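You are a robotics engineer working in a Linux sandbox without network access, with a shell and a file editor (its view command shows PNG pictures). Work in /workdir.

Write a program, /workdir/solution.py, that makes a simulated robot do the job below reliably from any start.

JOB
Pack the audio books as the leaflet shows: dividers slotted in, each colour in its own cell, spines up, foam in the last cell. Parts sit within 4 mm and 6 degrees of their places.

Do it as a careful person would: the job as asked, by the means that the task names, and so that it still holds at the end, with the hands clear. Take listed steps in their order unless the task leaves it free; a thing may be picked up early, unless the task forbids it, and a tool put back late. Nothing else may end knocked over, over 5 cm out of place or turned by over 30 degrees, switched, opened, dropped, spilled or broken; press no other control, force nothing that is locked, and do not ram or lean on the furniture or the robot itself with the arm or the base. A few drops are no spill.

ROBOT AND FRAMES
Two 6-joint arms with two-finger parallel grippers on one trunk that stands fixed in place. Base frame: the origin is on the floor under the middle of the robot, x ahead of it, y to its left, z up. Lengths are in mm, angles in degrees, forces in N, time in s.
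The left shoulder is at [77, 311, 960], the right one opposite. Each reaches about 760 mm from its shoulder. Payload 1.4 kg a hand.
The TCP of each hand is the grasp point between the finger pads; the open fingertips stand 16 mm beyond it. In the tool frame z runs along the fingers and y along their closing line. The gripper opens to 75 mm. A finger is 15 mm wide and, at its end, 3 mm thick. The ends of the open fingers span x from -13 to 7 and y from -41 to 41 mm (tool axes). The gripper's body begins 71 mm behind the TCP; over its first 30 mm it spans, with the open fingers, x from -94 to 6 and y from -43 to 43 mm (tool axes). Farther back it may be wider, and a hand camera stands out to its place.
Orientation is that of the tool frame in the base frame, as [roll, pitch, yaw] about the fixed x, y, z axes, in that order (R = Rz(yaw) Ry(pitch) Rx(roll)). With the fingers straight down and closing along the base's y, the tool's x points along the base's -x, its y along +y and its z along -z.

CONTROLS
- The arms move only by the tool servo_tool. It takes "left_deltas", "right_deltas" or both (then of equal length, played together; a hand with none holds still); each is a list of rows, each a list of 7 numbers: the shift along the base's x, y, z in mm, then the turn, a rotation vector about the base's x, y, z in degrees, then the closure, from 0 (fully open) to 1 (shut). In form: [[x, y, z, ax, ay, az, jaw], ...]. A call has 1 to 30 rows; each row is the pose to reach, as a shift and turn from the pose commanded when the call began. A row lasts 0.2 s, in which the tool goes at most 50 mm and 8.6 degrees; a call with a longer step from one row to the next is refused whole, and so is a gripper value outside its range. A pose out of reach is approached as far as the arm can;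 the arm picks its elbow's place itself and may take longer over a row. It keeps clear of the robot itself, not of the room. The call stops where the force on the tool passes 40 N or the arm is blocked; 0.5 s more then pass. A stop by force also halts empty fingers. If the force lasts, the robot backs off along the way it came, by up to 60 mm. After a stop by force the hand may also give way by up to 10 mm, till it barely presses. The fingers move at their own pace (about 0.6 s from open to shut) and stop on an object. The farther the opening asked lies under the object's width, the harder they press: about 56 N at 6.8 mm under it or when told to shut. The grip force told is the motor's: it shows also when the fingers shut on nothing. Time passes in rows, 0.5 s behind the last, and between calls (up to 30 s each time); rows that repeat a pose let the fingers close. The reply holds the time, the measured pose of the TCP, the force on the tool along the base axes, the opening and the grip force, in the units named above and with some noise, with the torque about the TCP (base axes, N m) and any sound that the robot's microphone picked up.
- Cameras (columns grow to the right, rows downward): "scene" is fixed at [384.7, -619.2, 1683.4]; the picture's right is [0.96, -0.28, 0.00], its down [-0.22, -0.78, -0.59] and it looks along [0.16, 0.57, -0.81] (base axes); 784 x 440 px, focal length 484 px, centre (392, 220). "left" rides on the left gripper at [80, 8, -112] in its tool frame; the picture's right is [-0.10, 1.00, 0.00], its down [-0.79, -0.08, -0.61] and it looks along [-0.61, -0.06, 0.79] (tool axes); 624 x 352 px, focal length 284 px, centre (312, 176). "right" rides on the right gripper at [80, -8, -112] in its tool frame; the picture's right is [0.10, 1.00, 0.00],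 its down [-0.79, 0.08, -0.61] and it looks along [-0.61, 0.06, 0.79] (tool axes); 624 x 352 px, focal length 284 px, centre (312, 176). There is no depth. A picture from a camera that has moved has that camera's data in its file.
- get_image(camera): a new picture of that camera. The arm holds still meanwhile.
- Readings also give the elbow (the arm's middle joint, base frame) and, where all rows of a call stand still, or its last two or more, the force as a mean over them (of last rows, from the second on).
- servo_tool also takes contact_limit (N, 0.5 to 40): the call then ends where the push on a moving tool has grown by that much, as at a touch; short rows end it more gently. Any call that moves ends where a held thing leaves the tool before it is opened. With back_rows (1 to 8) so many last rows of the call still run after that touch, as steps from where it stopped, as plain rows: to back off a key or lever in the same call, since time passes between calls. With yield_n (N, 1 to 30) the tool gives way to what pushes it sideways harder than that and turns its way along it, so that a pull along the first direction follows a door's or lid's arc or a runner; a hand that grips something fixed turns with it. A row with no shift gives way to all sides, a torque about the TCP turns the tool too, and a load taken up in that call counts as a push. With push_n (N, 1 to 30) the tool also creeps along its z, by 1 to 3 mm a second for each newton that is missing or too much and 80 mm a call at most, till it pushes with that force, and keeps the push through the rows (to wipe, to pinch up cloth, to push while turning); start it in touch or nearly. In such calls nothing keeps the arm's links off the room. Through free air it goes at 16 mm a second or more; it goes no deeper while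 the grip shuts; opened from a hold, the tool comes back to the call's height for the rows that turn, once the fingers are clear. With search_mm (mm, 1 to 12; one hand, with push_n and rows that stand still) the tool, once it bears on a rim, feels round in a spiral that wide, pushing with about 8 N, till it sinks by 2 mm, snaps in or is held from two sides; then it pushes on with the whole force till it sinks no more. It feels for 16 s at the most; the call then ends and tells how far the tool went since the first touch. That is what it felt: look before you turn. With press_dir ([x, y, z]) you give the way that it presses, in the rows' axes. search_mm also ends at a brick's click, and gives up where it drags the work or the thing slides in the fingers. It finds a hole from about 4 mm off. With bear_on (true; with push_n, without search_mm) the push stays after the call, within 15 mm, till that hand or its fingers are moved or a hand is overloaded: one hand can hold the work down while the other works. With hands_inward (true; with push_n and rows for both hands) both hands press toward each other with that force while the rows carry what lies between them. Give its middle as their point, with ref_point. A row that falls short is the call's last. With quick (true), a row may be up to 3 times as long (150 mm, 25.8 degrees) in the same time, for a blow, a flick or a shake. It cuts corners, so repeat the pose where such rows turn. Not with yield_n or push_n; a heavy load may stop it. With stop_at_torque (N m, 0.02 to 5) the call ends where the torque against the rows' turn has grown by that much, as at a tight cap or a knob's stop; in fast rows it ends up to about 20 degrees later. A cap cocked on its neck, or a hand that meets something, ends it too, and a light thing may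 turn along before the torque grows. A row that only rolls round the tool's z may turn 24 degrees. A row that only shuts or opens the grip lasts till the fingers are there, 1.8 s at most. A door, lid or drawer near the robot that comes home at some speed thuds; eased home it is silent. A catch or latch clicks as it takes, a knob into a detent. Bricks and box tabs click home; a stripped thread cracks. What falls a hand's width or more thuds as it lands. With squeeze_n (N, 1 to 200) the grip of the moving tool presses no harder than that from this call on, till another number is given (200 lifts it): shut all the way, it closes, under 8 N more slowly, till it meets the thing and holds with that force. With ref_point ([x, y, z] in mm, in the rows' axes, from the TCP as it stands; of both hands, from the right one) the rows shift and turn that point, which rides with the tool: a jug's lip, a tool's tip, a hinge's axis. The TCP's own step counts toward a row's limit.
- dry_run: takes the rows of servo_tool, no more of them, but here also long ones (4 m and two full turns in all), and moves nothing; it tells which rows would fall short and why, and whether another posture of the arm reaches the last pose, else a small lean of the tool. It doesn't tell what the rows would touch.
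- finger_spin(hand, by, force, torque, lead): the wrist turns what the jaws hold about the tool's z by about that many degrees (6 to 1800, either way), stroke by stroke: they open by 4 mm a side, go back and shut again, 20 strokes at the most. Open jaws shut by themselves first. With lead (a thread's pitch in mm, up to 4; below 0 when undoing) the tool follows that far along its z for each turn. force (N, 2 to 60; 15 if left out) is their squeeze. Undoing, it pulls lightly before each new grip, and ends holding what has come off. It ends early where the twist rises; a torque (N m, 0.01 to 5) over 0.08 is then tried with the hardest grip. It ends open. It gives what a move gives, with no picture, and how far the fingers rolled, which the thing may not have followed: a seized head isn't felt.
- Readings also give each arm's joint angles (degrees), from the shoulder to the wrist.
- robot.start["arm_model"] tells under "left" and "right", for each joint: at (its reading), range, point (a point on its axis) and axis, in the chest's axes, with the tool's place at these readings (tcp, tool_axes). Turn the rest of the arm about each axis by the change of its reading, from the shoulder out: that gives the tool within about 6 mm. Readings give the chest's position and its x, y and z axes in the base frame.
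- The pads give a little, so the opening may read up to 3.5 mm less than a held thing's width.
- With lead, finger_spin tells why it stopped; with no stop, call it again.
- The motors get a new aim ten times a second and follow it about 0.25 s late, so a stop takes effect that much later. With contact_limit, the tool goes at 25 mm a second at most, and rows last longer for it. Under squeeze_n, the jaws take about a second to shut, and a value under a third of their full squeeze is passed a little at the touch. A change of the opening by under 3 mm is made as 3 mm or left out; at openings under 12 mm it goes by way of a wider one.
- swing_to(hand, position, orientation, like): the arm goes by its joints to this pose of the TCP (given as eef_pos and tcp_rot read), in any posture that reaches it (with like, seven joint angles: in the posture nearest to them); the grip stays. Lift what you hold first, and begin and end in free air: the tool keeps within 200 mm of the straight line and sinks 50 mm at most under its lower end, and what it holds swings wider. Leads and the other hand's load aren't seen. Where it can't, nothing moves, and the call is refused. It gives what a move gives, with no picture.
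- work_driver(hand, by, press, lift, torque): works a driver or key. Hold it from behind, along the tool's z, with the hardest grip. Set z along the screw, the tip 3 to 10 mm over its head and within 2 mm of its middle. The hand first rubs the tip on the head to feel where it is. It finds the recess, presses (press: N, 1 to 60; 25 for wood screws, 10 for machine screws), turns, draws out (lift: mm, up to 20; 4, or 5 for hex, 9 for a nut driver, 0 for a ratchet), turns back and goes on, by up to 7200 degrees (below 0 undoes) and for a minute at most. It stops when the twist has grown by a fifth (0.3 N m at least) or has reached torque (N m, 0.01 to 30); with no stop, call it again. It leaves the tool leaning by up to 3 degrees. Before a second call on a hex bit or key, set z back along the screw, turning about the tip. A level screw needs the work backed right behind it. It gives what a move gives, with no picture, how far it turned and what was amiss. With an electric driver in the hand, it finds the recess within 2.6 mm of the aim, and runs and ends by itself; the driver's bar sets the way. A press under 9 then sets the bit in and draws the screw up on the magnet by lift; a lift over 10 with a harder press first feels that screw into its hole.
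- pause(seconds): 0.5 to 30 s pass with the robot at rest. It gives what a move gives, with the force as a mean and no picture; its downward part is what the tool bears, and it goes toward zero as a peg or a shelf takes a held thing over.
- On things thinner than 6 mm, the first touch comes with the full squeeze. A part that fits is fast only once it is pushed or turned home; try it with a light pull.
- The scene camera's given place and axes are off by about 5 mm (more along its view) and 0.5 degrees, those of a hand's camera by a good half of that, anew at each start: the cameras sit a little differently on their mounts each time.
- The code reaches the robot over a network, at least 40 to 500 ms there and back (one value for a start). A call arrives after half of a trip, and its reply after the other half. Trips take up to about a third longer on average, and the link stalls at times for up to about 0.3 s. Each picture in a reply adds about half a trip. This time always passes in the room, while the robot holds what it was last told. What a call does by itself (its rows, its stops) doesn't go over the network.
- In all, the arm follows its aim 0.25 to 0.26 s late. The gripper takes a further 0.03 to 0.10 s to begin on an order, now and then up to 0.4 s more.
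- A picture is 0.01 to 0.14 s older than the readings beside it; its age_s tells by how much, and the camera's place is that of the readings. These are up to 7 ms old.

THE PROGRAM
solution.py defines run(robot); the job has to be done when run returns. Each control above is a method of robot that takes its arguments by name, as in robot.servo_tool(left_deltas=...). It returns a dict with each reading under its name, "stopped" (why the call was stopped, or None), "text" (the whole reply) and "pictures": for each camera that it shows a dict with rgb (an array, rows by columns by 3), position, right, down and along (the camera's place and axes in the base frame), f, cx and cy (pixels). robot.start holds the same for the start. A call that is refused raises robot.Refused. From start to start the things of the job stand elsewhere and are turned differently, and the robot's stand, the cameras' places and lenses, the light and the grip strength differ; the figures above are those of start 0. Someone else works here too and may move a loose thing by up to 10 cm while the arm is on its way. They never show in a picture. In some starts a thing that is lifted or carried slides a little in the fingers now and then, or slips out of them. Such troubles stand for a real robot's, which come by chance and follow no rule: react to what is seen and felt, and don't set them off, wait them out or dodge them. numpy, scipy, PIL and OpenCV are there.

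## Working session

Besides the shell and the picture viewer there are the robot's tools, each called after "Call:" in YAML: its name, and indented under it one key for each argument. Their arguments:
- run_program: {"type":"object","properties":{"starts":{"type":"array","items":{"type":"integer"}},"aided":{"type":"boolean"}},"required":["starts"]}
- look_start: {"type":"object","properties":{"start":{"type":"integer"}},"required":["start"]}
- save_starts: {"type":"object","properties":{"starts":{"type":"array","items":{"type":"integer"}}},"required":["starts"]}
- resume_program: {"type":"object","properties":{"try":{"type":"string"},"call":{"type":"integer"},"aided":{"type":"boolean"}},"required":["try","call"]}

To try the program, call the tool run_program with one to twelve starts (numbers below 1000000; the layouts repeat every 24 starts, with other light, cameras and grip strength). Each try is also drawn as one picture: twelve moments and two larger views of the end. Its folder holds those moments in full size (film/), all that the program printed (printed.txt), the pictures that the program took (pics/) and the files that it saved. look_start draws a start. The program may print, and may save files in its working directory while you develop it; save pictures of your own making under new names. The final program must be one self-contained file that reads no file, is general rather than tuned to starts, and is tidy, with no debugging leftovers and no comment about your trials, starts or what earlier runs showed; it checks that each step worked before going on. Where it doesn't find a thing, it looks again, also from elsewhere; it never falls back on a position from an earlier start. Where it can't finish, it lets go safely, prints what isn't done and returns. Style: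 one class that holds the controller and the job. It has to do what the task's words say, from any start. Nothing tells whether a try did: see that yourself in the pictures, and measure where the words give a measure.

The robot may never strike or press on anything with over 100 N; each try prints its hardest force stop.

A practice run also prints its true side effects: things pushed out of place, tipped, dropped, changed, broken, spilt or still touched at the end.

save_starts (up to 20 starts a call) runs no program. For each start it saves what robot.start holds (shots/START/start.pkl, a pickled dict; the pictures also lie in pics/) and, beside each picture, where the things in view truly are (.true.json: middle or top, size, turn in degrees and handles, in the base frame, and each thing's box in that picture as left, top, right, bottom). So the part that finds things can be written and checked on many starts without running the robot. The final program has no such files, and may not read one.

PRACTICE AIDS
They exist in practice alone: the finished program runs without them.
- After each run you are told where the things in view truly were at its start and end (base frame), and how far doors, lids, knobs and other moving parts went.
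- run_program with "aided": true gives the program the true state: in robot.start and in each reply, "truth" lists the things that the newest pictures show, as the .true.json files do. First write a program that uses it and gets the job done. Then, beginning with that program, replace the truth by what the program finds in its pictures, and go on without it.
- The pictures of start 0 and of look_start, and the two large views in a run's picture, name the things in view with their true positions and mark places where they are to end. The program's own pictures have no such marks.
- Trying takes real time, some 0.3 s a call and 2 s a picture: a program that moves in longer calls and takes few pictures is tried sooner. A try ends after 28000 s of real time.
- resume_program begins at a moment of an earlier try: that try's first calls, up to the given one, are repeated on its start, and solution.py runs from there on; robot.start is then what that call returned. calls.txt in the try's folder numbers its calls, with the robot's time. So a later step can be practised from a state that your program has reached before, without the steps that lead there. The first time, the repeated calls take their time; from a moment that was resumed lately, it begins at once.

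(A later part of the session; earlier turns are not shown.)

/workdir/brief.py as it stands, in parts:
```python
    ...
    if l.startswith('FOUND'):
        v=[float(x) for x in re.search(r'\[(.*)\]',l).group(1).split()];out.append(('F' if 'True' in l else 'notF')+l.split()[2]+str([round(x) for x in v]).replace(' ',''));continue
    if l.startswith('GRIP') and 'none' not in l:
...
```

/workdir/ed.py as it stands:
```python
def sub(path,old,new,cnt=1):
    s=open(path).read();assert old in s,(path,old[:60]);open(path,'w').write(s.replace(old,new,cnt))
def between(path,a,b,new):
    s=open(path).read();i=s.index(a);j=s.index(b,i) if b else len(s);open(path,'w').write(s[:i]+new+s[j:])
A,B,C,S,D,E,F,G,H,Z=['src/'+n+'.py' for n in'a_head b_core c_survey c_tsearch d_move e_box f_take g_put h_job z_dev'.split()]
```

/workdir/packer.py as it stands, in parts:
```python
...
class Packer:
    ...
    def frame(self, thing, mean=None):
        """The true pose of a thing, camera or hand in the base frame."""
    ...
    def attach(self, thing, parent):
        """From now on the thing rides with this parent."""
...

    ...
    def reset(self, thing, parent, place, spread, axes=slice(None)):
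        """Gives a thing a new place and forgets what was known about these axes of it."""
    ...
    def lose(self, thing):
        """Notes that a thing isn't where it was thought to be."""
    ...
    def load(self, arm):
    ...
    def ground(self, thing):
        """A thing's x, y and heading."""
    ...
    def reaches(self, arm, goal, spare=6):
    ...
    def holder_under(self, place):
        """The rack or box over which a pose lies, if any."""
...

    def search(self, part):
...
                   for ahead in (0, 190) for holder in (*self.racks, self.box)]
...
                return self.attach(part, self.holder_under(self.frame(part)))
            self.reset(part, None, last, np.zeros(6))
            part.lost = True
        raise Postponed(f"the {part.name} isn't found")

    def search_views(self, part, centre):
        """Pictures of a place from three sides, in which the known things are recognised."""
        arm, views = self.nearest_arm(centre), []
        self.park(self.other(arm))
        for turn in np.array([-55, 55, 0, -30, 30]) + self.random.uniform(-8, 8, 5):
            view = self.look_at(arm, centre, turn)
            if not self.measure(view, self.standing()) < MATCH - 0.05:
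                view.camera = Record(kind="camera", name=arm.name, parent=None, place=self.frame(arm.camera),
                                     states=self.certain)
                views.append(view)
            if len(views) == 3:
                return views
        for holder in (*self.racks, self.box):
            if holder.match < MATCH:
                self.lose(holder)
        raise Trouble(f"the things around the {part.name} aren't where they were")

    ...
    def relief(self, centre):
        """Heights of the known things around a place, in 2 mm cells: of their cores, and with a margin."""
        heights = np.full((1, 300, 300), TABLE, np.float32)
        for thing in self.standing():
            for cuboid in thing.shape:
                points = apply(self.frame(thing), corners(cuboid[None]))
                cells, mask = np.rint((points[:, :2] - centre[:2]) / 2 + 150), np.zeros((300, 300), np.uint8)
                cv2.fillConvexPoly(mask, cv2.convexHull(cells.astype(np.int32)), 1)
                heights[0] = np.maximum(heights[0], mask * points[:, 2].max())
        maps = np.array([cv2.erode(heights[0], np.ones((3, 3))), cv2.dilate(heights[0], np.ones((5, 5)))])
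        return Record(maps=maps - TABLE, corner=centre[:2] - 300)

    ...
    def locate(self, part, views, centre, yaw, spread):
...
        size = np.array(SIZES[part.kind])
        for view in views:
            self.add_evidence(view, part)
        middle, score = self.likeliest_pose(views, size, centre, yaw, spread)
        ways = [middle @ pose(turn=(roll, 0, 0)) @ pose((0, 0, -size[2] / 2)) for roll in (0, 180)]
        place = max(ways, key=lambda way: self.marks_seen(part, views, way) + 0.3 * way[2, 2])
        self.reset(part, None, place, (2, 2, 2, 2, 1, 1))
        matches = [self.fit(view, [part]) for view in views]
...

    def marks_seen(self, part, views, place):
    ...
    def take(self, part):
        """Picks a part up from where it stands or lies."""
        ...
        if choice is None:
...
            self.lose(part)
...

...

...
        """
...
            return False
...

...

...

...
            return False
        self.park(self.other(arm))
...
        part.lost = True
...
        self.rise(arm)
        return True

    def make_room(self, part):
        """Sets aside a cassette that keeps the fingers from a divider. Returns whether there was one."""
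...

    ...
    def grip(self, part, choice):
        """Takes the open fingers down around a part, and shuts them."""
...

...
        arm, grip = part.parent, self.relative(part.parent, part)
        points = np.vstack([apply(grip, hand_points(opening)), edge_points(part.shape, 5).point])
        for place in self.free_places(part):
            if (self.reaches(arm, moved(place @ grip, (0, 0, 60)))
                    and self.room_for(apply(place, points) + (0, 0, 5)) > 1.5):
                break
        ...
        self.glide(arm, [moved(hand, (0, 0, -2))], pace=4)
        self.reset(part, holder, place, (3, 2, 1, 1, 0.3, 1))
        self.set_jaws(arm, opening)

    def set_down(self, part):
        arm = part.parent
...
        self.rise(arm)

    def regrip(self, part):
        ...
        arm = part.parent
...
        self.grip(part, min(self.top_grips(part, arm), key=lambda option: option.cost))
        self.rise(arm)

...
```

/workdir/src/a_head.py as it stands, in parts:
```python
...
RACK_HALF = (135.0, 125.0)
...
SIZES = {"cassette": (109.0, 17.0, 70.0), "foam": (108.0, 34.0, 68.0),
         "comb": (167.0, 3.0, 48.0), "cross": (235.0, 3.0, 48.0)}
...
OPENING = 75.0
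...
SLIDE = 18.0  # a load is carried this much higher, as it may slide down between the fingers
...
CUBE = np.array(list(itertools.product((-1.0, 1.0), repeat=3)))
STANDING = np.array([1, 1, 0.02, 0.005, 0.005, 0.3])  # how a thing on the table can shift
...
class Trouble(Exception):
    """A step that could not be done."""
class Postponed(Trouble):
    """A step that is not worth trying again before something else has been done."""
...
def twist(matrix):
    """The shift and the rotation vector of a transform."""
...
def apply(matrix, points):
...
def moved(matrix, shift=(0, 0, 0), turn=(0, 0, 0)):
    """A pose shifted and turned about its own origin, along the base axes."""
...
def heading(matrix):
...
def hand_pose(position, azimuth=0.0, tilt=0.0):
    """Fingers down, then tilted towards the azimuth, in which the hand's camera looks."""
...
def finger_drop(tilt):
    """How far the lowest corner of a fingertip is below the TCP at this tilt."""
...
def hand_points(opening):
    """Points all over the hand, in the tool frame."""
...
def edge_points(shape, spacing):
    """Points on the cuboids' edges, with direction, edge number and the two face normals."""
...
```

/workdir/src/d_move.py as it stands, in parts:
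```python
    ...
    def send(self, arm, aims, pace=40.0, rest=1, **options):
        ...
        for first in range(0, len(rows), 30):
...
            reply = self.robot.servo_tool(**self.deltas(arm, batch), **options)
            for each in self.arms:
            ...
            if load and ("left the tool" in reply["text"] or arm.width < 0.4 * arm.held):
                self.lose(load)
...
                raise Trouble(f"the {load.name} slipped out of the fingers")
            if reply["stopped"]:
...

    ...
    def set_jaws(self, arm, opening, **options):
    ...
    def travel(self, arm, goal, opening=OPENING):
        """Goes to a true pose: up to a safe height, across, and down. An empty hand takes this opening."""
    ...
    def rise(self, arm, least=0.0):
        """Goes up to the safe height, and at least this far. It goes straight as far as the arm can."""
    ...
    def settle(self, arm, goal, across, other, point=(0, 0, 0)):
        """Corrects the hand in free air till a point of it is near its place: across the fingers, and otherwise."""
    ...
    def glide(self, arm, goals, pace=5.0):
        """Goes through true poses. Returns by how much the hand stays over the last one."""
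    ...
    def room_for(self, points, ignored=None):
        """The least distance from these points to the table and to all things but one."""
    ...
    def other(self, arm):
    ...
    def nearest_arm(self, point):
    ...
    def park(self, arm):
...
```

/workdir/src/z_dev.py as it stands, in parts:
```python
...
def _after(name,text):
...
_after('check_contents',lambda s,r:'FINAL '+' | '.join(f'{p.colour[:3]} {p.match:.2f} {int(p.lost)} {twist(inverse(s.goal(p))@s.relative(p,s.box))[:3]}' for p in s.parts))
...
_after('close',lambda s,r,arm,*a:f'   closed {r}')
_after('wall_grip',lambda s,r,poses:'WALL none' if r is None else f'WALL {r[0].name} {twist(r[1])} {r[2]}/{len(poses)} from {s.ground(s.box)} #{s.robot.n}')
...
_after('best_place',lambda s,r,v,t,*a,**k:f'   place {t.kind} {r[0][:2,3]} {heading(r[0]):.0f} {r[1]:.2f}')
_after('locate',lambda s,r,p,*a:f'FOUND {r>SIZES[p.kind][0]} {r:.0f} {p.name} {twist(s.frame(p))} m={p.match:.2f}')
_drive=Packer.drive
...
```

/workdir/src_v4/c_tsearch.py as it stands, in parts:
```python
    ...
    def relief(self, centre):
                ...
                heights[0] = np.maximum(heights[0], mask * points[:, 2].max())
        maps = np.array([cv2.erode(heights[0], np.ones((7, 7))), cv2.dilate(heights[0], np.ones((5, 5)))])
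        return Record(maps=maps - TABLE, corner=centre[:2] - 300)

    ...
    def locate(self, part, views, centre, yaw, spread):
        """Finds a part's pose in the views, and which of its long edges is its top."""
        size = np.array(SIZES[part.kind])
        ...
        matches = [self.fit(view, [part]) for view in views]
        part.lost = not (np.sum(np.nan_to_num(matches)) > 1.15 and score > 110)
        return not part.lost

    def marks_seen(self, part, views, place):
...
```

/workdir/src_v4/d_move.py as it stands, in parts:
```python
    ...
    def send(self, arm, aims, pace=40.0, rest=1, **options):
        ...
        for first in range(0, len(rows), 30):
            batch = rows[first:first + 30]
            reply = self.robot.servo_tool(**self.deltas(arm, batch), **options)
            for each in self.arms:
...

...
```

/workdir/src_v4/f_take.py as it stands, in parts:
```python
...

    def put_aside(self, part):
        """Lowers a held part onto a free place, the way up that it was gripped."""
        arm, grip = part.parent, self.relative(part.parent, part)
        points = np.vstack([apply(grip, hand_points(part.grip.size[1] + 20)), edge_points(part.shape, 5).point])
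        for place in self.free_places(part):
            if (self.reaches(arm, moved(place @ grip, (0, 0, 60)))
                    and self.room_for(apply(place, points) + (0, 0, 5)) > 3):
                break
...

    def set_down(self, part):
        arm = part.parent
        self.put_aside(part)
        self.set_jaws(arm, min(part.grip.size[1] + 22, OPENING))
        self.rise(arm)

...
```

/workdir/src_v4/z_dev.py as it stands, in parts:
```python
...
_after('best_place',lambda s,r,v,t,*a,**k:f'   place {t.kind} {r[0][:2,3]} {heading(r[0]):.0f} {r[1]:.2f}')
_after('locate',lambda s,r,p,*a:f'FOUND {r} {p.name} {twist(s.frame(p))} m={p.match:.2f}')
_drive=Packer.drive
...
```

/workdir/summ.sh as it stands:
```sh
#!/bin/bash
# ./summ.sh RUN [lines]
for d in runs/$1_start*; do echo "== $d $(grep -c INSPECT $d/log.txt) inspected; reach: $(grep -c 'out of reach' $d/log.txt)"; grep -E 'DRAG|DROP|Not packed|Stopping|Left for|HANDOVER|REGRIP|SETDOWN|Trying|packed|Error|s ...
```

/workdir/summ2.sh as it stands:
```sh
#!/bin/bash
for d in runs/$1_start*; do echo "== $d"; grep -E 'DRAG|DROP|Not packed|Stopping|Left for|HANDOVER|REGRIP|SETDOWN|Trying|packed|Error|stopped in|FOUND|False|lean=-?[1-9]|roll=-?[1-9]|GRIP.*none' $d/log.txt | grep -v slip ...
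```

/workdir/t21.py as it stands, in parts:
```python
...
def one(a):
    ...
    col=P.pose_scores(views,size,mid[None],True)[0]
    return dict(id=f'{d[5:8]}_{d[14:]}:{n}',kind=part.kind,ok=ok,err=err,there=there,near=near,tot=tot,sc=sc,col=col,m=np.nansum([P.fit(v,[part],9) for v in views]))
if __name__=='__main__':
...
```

```bash
cd /workdir && cat > e1.py <<'EOF'
from ed import *
# where a slipped part is looked for
sub(D,'''            batch = rows[first:first + 30]
''','''            batch, before = rows[first:first + 30], arm.reading
''')
sub(D,'''                self.lose(load)
                raise Trouble(f"the {load.name} slipped''','''                self.lose(load)
                back = (before - arm.reading)[:2, 3]
                load.place[:2, 3] += back * min(1, OVERRUN / (np.linalg.norm(back) + 1))
                raise Trouble(f"the {load.name} slipped''')
sub(A,'''CUBE = ''','''OVERRUN = 55.0  # how far a travelling hand goes on after its load has dropped
CUBE = ''')
sub(S,'np.ones((7, 7))), cv2.dilate','np.ones((3, 3))), cv2.dilate')
between(S,'    def search(self','    def search_views','''    def search(self, part):
        """Looks for a part around its last place, then all over the table, and at last for a half hidden one."""
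        last, clear = self.frame(part), SIZES[part.kind][0]
        rounds = [(last[:3, 3], spread, clear) for spread in (40, 85)]
        rounds += [(self.ground(holder) + (ahead, 0, 0), 85, 1.2 * clear + 20)
                   for ahead in (0, 190) for holder in (*self.racks, self.box)]
        for centre, spread, least in [*rounds, (last[:3, 3], 25, 80)]:
            if self.locate(part, self.search_views(part, centre), centre, heading(last), spread) > least:
                return self.attach(part, self.holder_under(self.frame(part)))
            self.reset(part, None, last, np.zeros(6))
            part.lost = True
        raise Postponed(f"the {part.name} isn't found")

''')
sub(S,'''        """Finds a part's pose in the views, and which of its long edges is its top."""''','''        """Finds a part's pose in the views, and which of its long edges is its top. Returns how well it shows."""''')
sub(S,'''        part.lost = not (np.sum(np.nan_to_num(matches)) > 1.15 and score > 110)
        return not part.lost
''','''        away = np.linalg.norm(middle[:2, 3] - centre[:2])
        return score - max(away - 1.5 * spread, 0) - 200 * max(1.15 - np.nansum(matches), 0)
''')
# room for a regrip
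sub(F,'''    def put_aside(self, part):
        """Lowers a held part onto a free place, the way up that it was gripped."""''','''    def put_aside(self, part, opening):
        """Lowers a held part onto a free place, the way up that it was gripped, and opens the fingers this far."""''')
sub(F,'hand_points(part.grip.size[1] + 20))','hand_points(opening))')
sub(F,'(0, 0, 5)) > 3):','(0, 0, 5)) > 1.5):')
sub(F,'''        self.reset(part, holder, place, (3, 2, 1, 1, 0.3, 1))
''','''        self.reset(part, holder, place, (3, 2, 1, 1, 0.3, 1))
        self.set_jaws(arm, opening)
''')
sub(F,'''        self.put_aside(part)
        self.set_jaws(arm, min(part.grip.size[1] + 22, OPENING))
''','''        self.put_aside(part, min(part.grip.size[1] + 20, OPENING))
''')
sub(F,'''        self.put_aside(part)
        self.set_jaws(arm, 12)
''','''        self.put_aside(part, 12)
''')
sub(F,"freed = self.make_room(part)","freed = self.drag(part) or self.make_room(part)")
sub(F,'''    def make_room(self''','''    def drag(self, part):
        """Draws a part that lies flat to where there is more room, with the fingertips pressed on it.

        Returns whether there was such a place.
        """
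        place, (_, thickness, height) = self.frame(part), SIZES[part.kind]
        if abs(place[2, 1]) < 0.9:
            return False
        top = apply(place, (0, np.sign(place[2, 1]) * thickness / 2, height / 2))
        arm, points = self.nearest_arm(top), apply(place, edge_points(part.shape, 8).point)
        x, y = top[:2] - arm.pivots[0, :2]
        hands = [hand_pose(top + (0, 0, finger_drop(tilt)), np.degrees(np.arctan2(y, x)) + turn, tilt)
                 for tilt in range(0, 61, 10) for turn in (0, -30, 30, -60, 60)]
        hands = [hand for hand in hands if self.reaches(arm, moved(hand, (0, 0, 40)), 3)
                 and self.room_for(apply(hand, hand_points(8)), part) > 2]
        edge = min(points[:, 0].min(), *(self.ground(rack)[0] - RACK_HALF[0] for rack in self.racks))
        tight = min(self.room_for(points + (0, 0, 3), part), 0) - 1

        def merit(step):
            far = np.linalg.norm(top[:2] + step[:2] - arm.pivots[0, :2]) - 520
            return min(self.room_for(points + step + (0, 0, 30), part), 30) - max(far, 0) / 3 - np.linalg.norm(step) / 25

        def free(step):
            return (points[:, 0].min() + step[0] >= edge and self.room_for(points + step + (0, 0, 3), part) > tight
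                    and self.room_for(apply(hands[0], hand_points(8)) + step, part) > 1
                    and self.reaches(arm, moved(hands[0], step), 3))

        steps = [step for angle in np.radians(np.arange(0, 360, 15)) if hands for step in itertools.takewhile(
            free, np.outer(np.arange(12, 190, 12), (np.cos(angle), np.sin(angle), 0)))]
        step = max(steps, key=merit, default=np.zeros(3))
        if merit(step) < merit(np.zeros(3)) + 3:
            return False
        self.park(self.other(arm))
        self.travel(arm, moved(hands[0], (0, 0, 40)), 8)
        self.settle(arm, moved(hands[0], (0, 0, 15)), 4, 4)
        self.reset(part, None, moved(place, step), np.zeros(6))
        part.lost = True
        self.glide(arm, [moved(hands[0], (0, 0, -PRESS)), moved(hands[0], step - (0, 0, PRESS)),
                         moved(hands[0], step + (0, 0, 15))], pace=6)
        self.rise(arm)
        return True

    def make_room(self''')
sub(A,'''CUBE = ''','''PRESS = 18.0  # how far a hand is aimed below a thing that it drags; the soft arm makes some newtons of that
CUBE = ''')
sub(Z,"f'FOUND {r} {p.name}","f'FOUND {r>SIZES[p.kind][0]} {r:.0f} {p.name}")
sub(Z,"_after('close'","_after('drag',lambda s,r,p:f'DRAG {r} {p.name} to {twist(s.frame(p))[:3]} #{s.robot.n}')\n_after('close'")
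EOF
python3 e1.py; ./build.sh
sed -i "s/'DROP|/'DRAG|DROP|/" summ2.sh summ.sh; sed -i "s/out.append(('F' if 'True' in l else 'notF')+/out.append(('F' if 'True' in l else 'notF')+l.split()[2]+/" brief.py
sed -i "s/ok=P.locate(part,views,centre,heading(P.frame(part)),45 if near else 85)/sc=P.locate(part,views,centre,heading(P.frame(part)),45 if near else 85);ok=sc>SIZES[part.kind][0]*(1 if near else 1.2)+20*(not near)/; s/tot=tot,/tot=tot,sc=sc,/" t21.py
sed -i "s#f\"{o\['col'\]:.0f}/{o\['tot'\]-o\['col'\]:.0f}/{o\['m'\]:.1f}\"#f\"{o['sc']:.0f}\"#; s/key=lambda o:o\['col'\]/key=lambda o:o['sc']/; s/key=lambda o:-o\['col'\]/key=lambda o:-o['sc']/" t22.py
export OMP_NUM_THREADS=1 OPENBLAS_NUM_THREADS=1; python3 t21.py 026 028; python3 t22.py; grep -E "^(SEARCH|FOUND)" runs/028_start218/log.txt | grep -A1 yellow | head -2 | cut -c1-100
```

```text
2192 solution.py
DIV
SEARCH 6 yellow cassette [532.  154.8 856.7]
FOUND True yellow cassette [498.5 196.1 748.2  88.5   6.2   6.9] m=0.89multiprocessing.pool.RemoteTraceback: 
"""
Traceback (most recent call last):
  File "/workdir/t21.py", line 7, in one
    sc=P.locate(part,views,centre,heading(P.frame(part)),45 if near else 85);ok=sc>SIZES[part.kind][0]*(1 if near else 1.2)+20*(not near)
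  File "packer", line 1138, in locate
  File "packer", line 1138, in <lambda>
  File "packer", line 1160, in marks_seen
IndexError: index 3128 is out of bounds for axis 0 with size 352
"""

The above exception was the direct cause of the following exception:

Traceback (most recent call last):
  File "/workdir/t21.py", line 24, in <module>
    out=[o for o in Pool(2).map(one,jobs,1) if o];pickle.dump(out,open('/tmp/t21.pkl','wb'))
                    ~~~~~~~~~~~^^^^^^^^^^^^
IndexError: index 3128 is out of bounds for axis 0 with size 352
Traceback (most recent call last):
  File "/workdir/t22.py", line 7, in <module>
    print('DIV' if div else 'CAS');G=sorted([o for o in R if good(o)],key=lambda o:o['sc'])
                                     ~~~~~~^^^^^^^^^^^^^^^^^^^^^^^^^^^^^^^^^^^^^^^^^^^^^^^^
  File "/workdir/t22.py", line 7, in <lambda>
    print('DIV' if div else 'CAS');G=sorted([o for o in R if good(o)],key=lambda o:o['sc'])
                                                                                   ~^^^^^^
KeyError: 'sc'
```

```bash
cd /workdir; ls; wc -l src/*; cat build.sh
```

```text
an1.py
an2.py
an3.py
brief.py
build.sh
cal0.py
cal1.py
cal2.py
cal3.py
cal4.py
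cal5.py
crop.py
e1.py
ed.py
ex2.py
ex3.py
ex4.py
ex5.py
ex6.py
ex7.py
ex8.py
exlib.py
geo0.py
kin.py
mont.py
offl.py
packer.py
pics
plot.py
rect.py
rep.py
runs
shots
sol_keep.py
solution.py
src
src_v1
src_v2
src_v3
src_v4
start0
summ.sh
summ2.sh
t1.py
t10.py
t11.py
t12.py
t13.py
t14.py
t15.py
t16.py
t17.py
t18.py
t19.py
t2.py
t20.py
t21.py
t22.py
t3.py
t4.py
t5.py
t6.py
t7.py
t8.py
t9.py
top.py
v
vis.py
   376 src/a_head.py
   434 src/b_core.py
   195 src/c_survey.py
   159 src/c_tsearch.py
   243 src/d_move.py
   104 src/e_box.py
   335 src/f_take.py
   153 src/g_put.py
   114 src/h_job.py
    79 src/z_dev.py
  2192 total
#!/bin/bash
# ./build.sh [final | extra-file]
cd /workdir; cat src/[a-y]_*.py > packer.py
if [ "$1" = final ]; then cp packer.py solution.py; else cat packer.py src/z_dev.py $1 > solution.py; fi
python3 -c "import ast;ast.parse(open('solution.py').read())"; python3 -m pyflakes packer.py 2>/dev/null; wc -l solution.py
```

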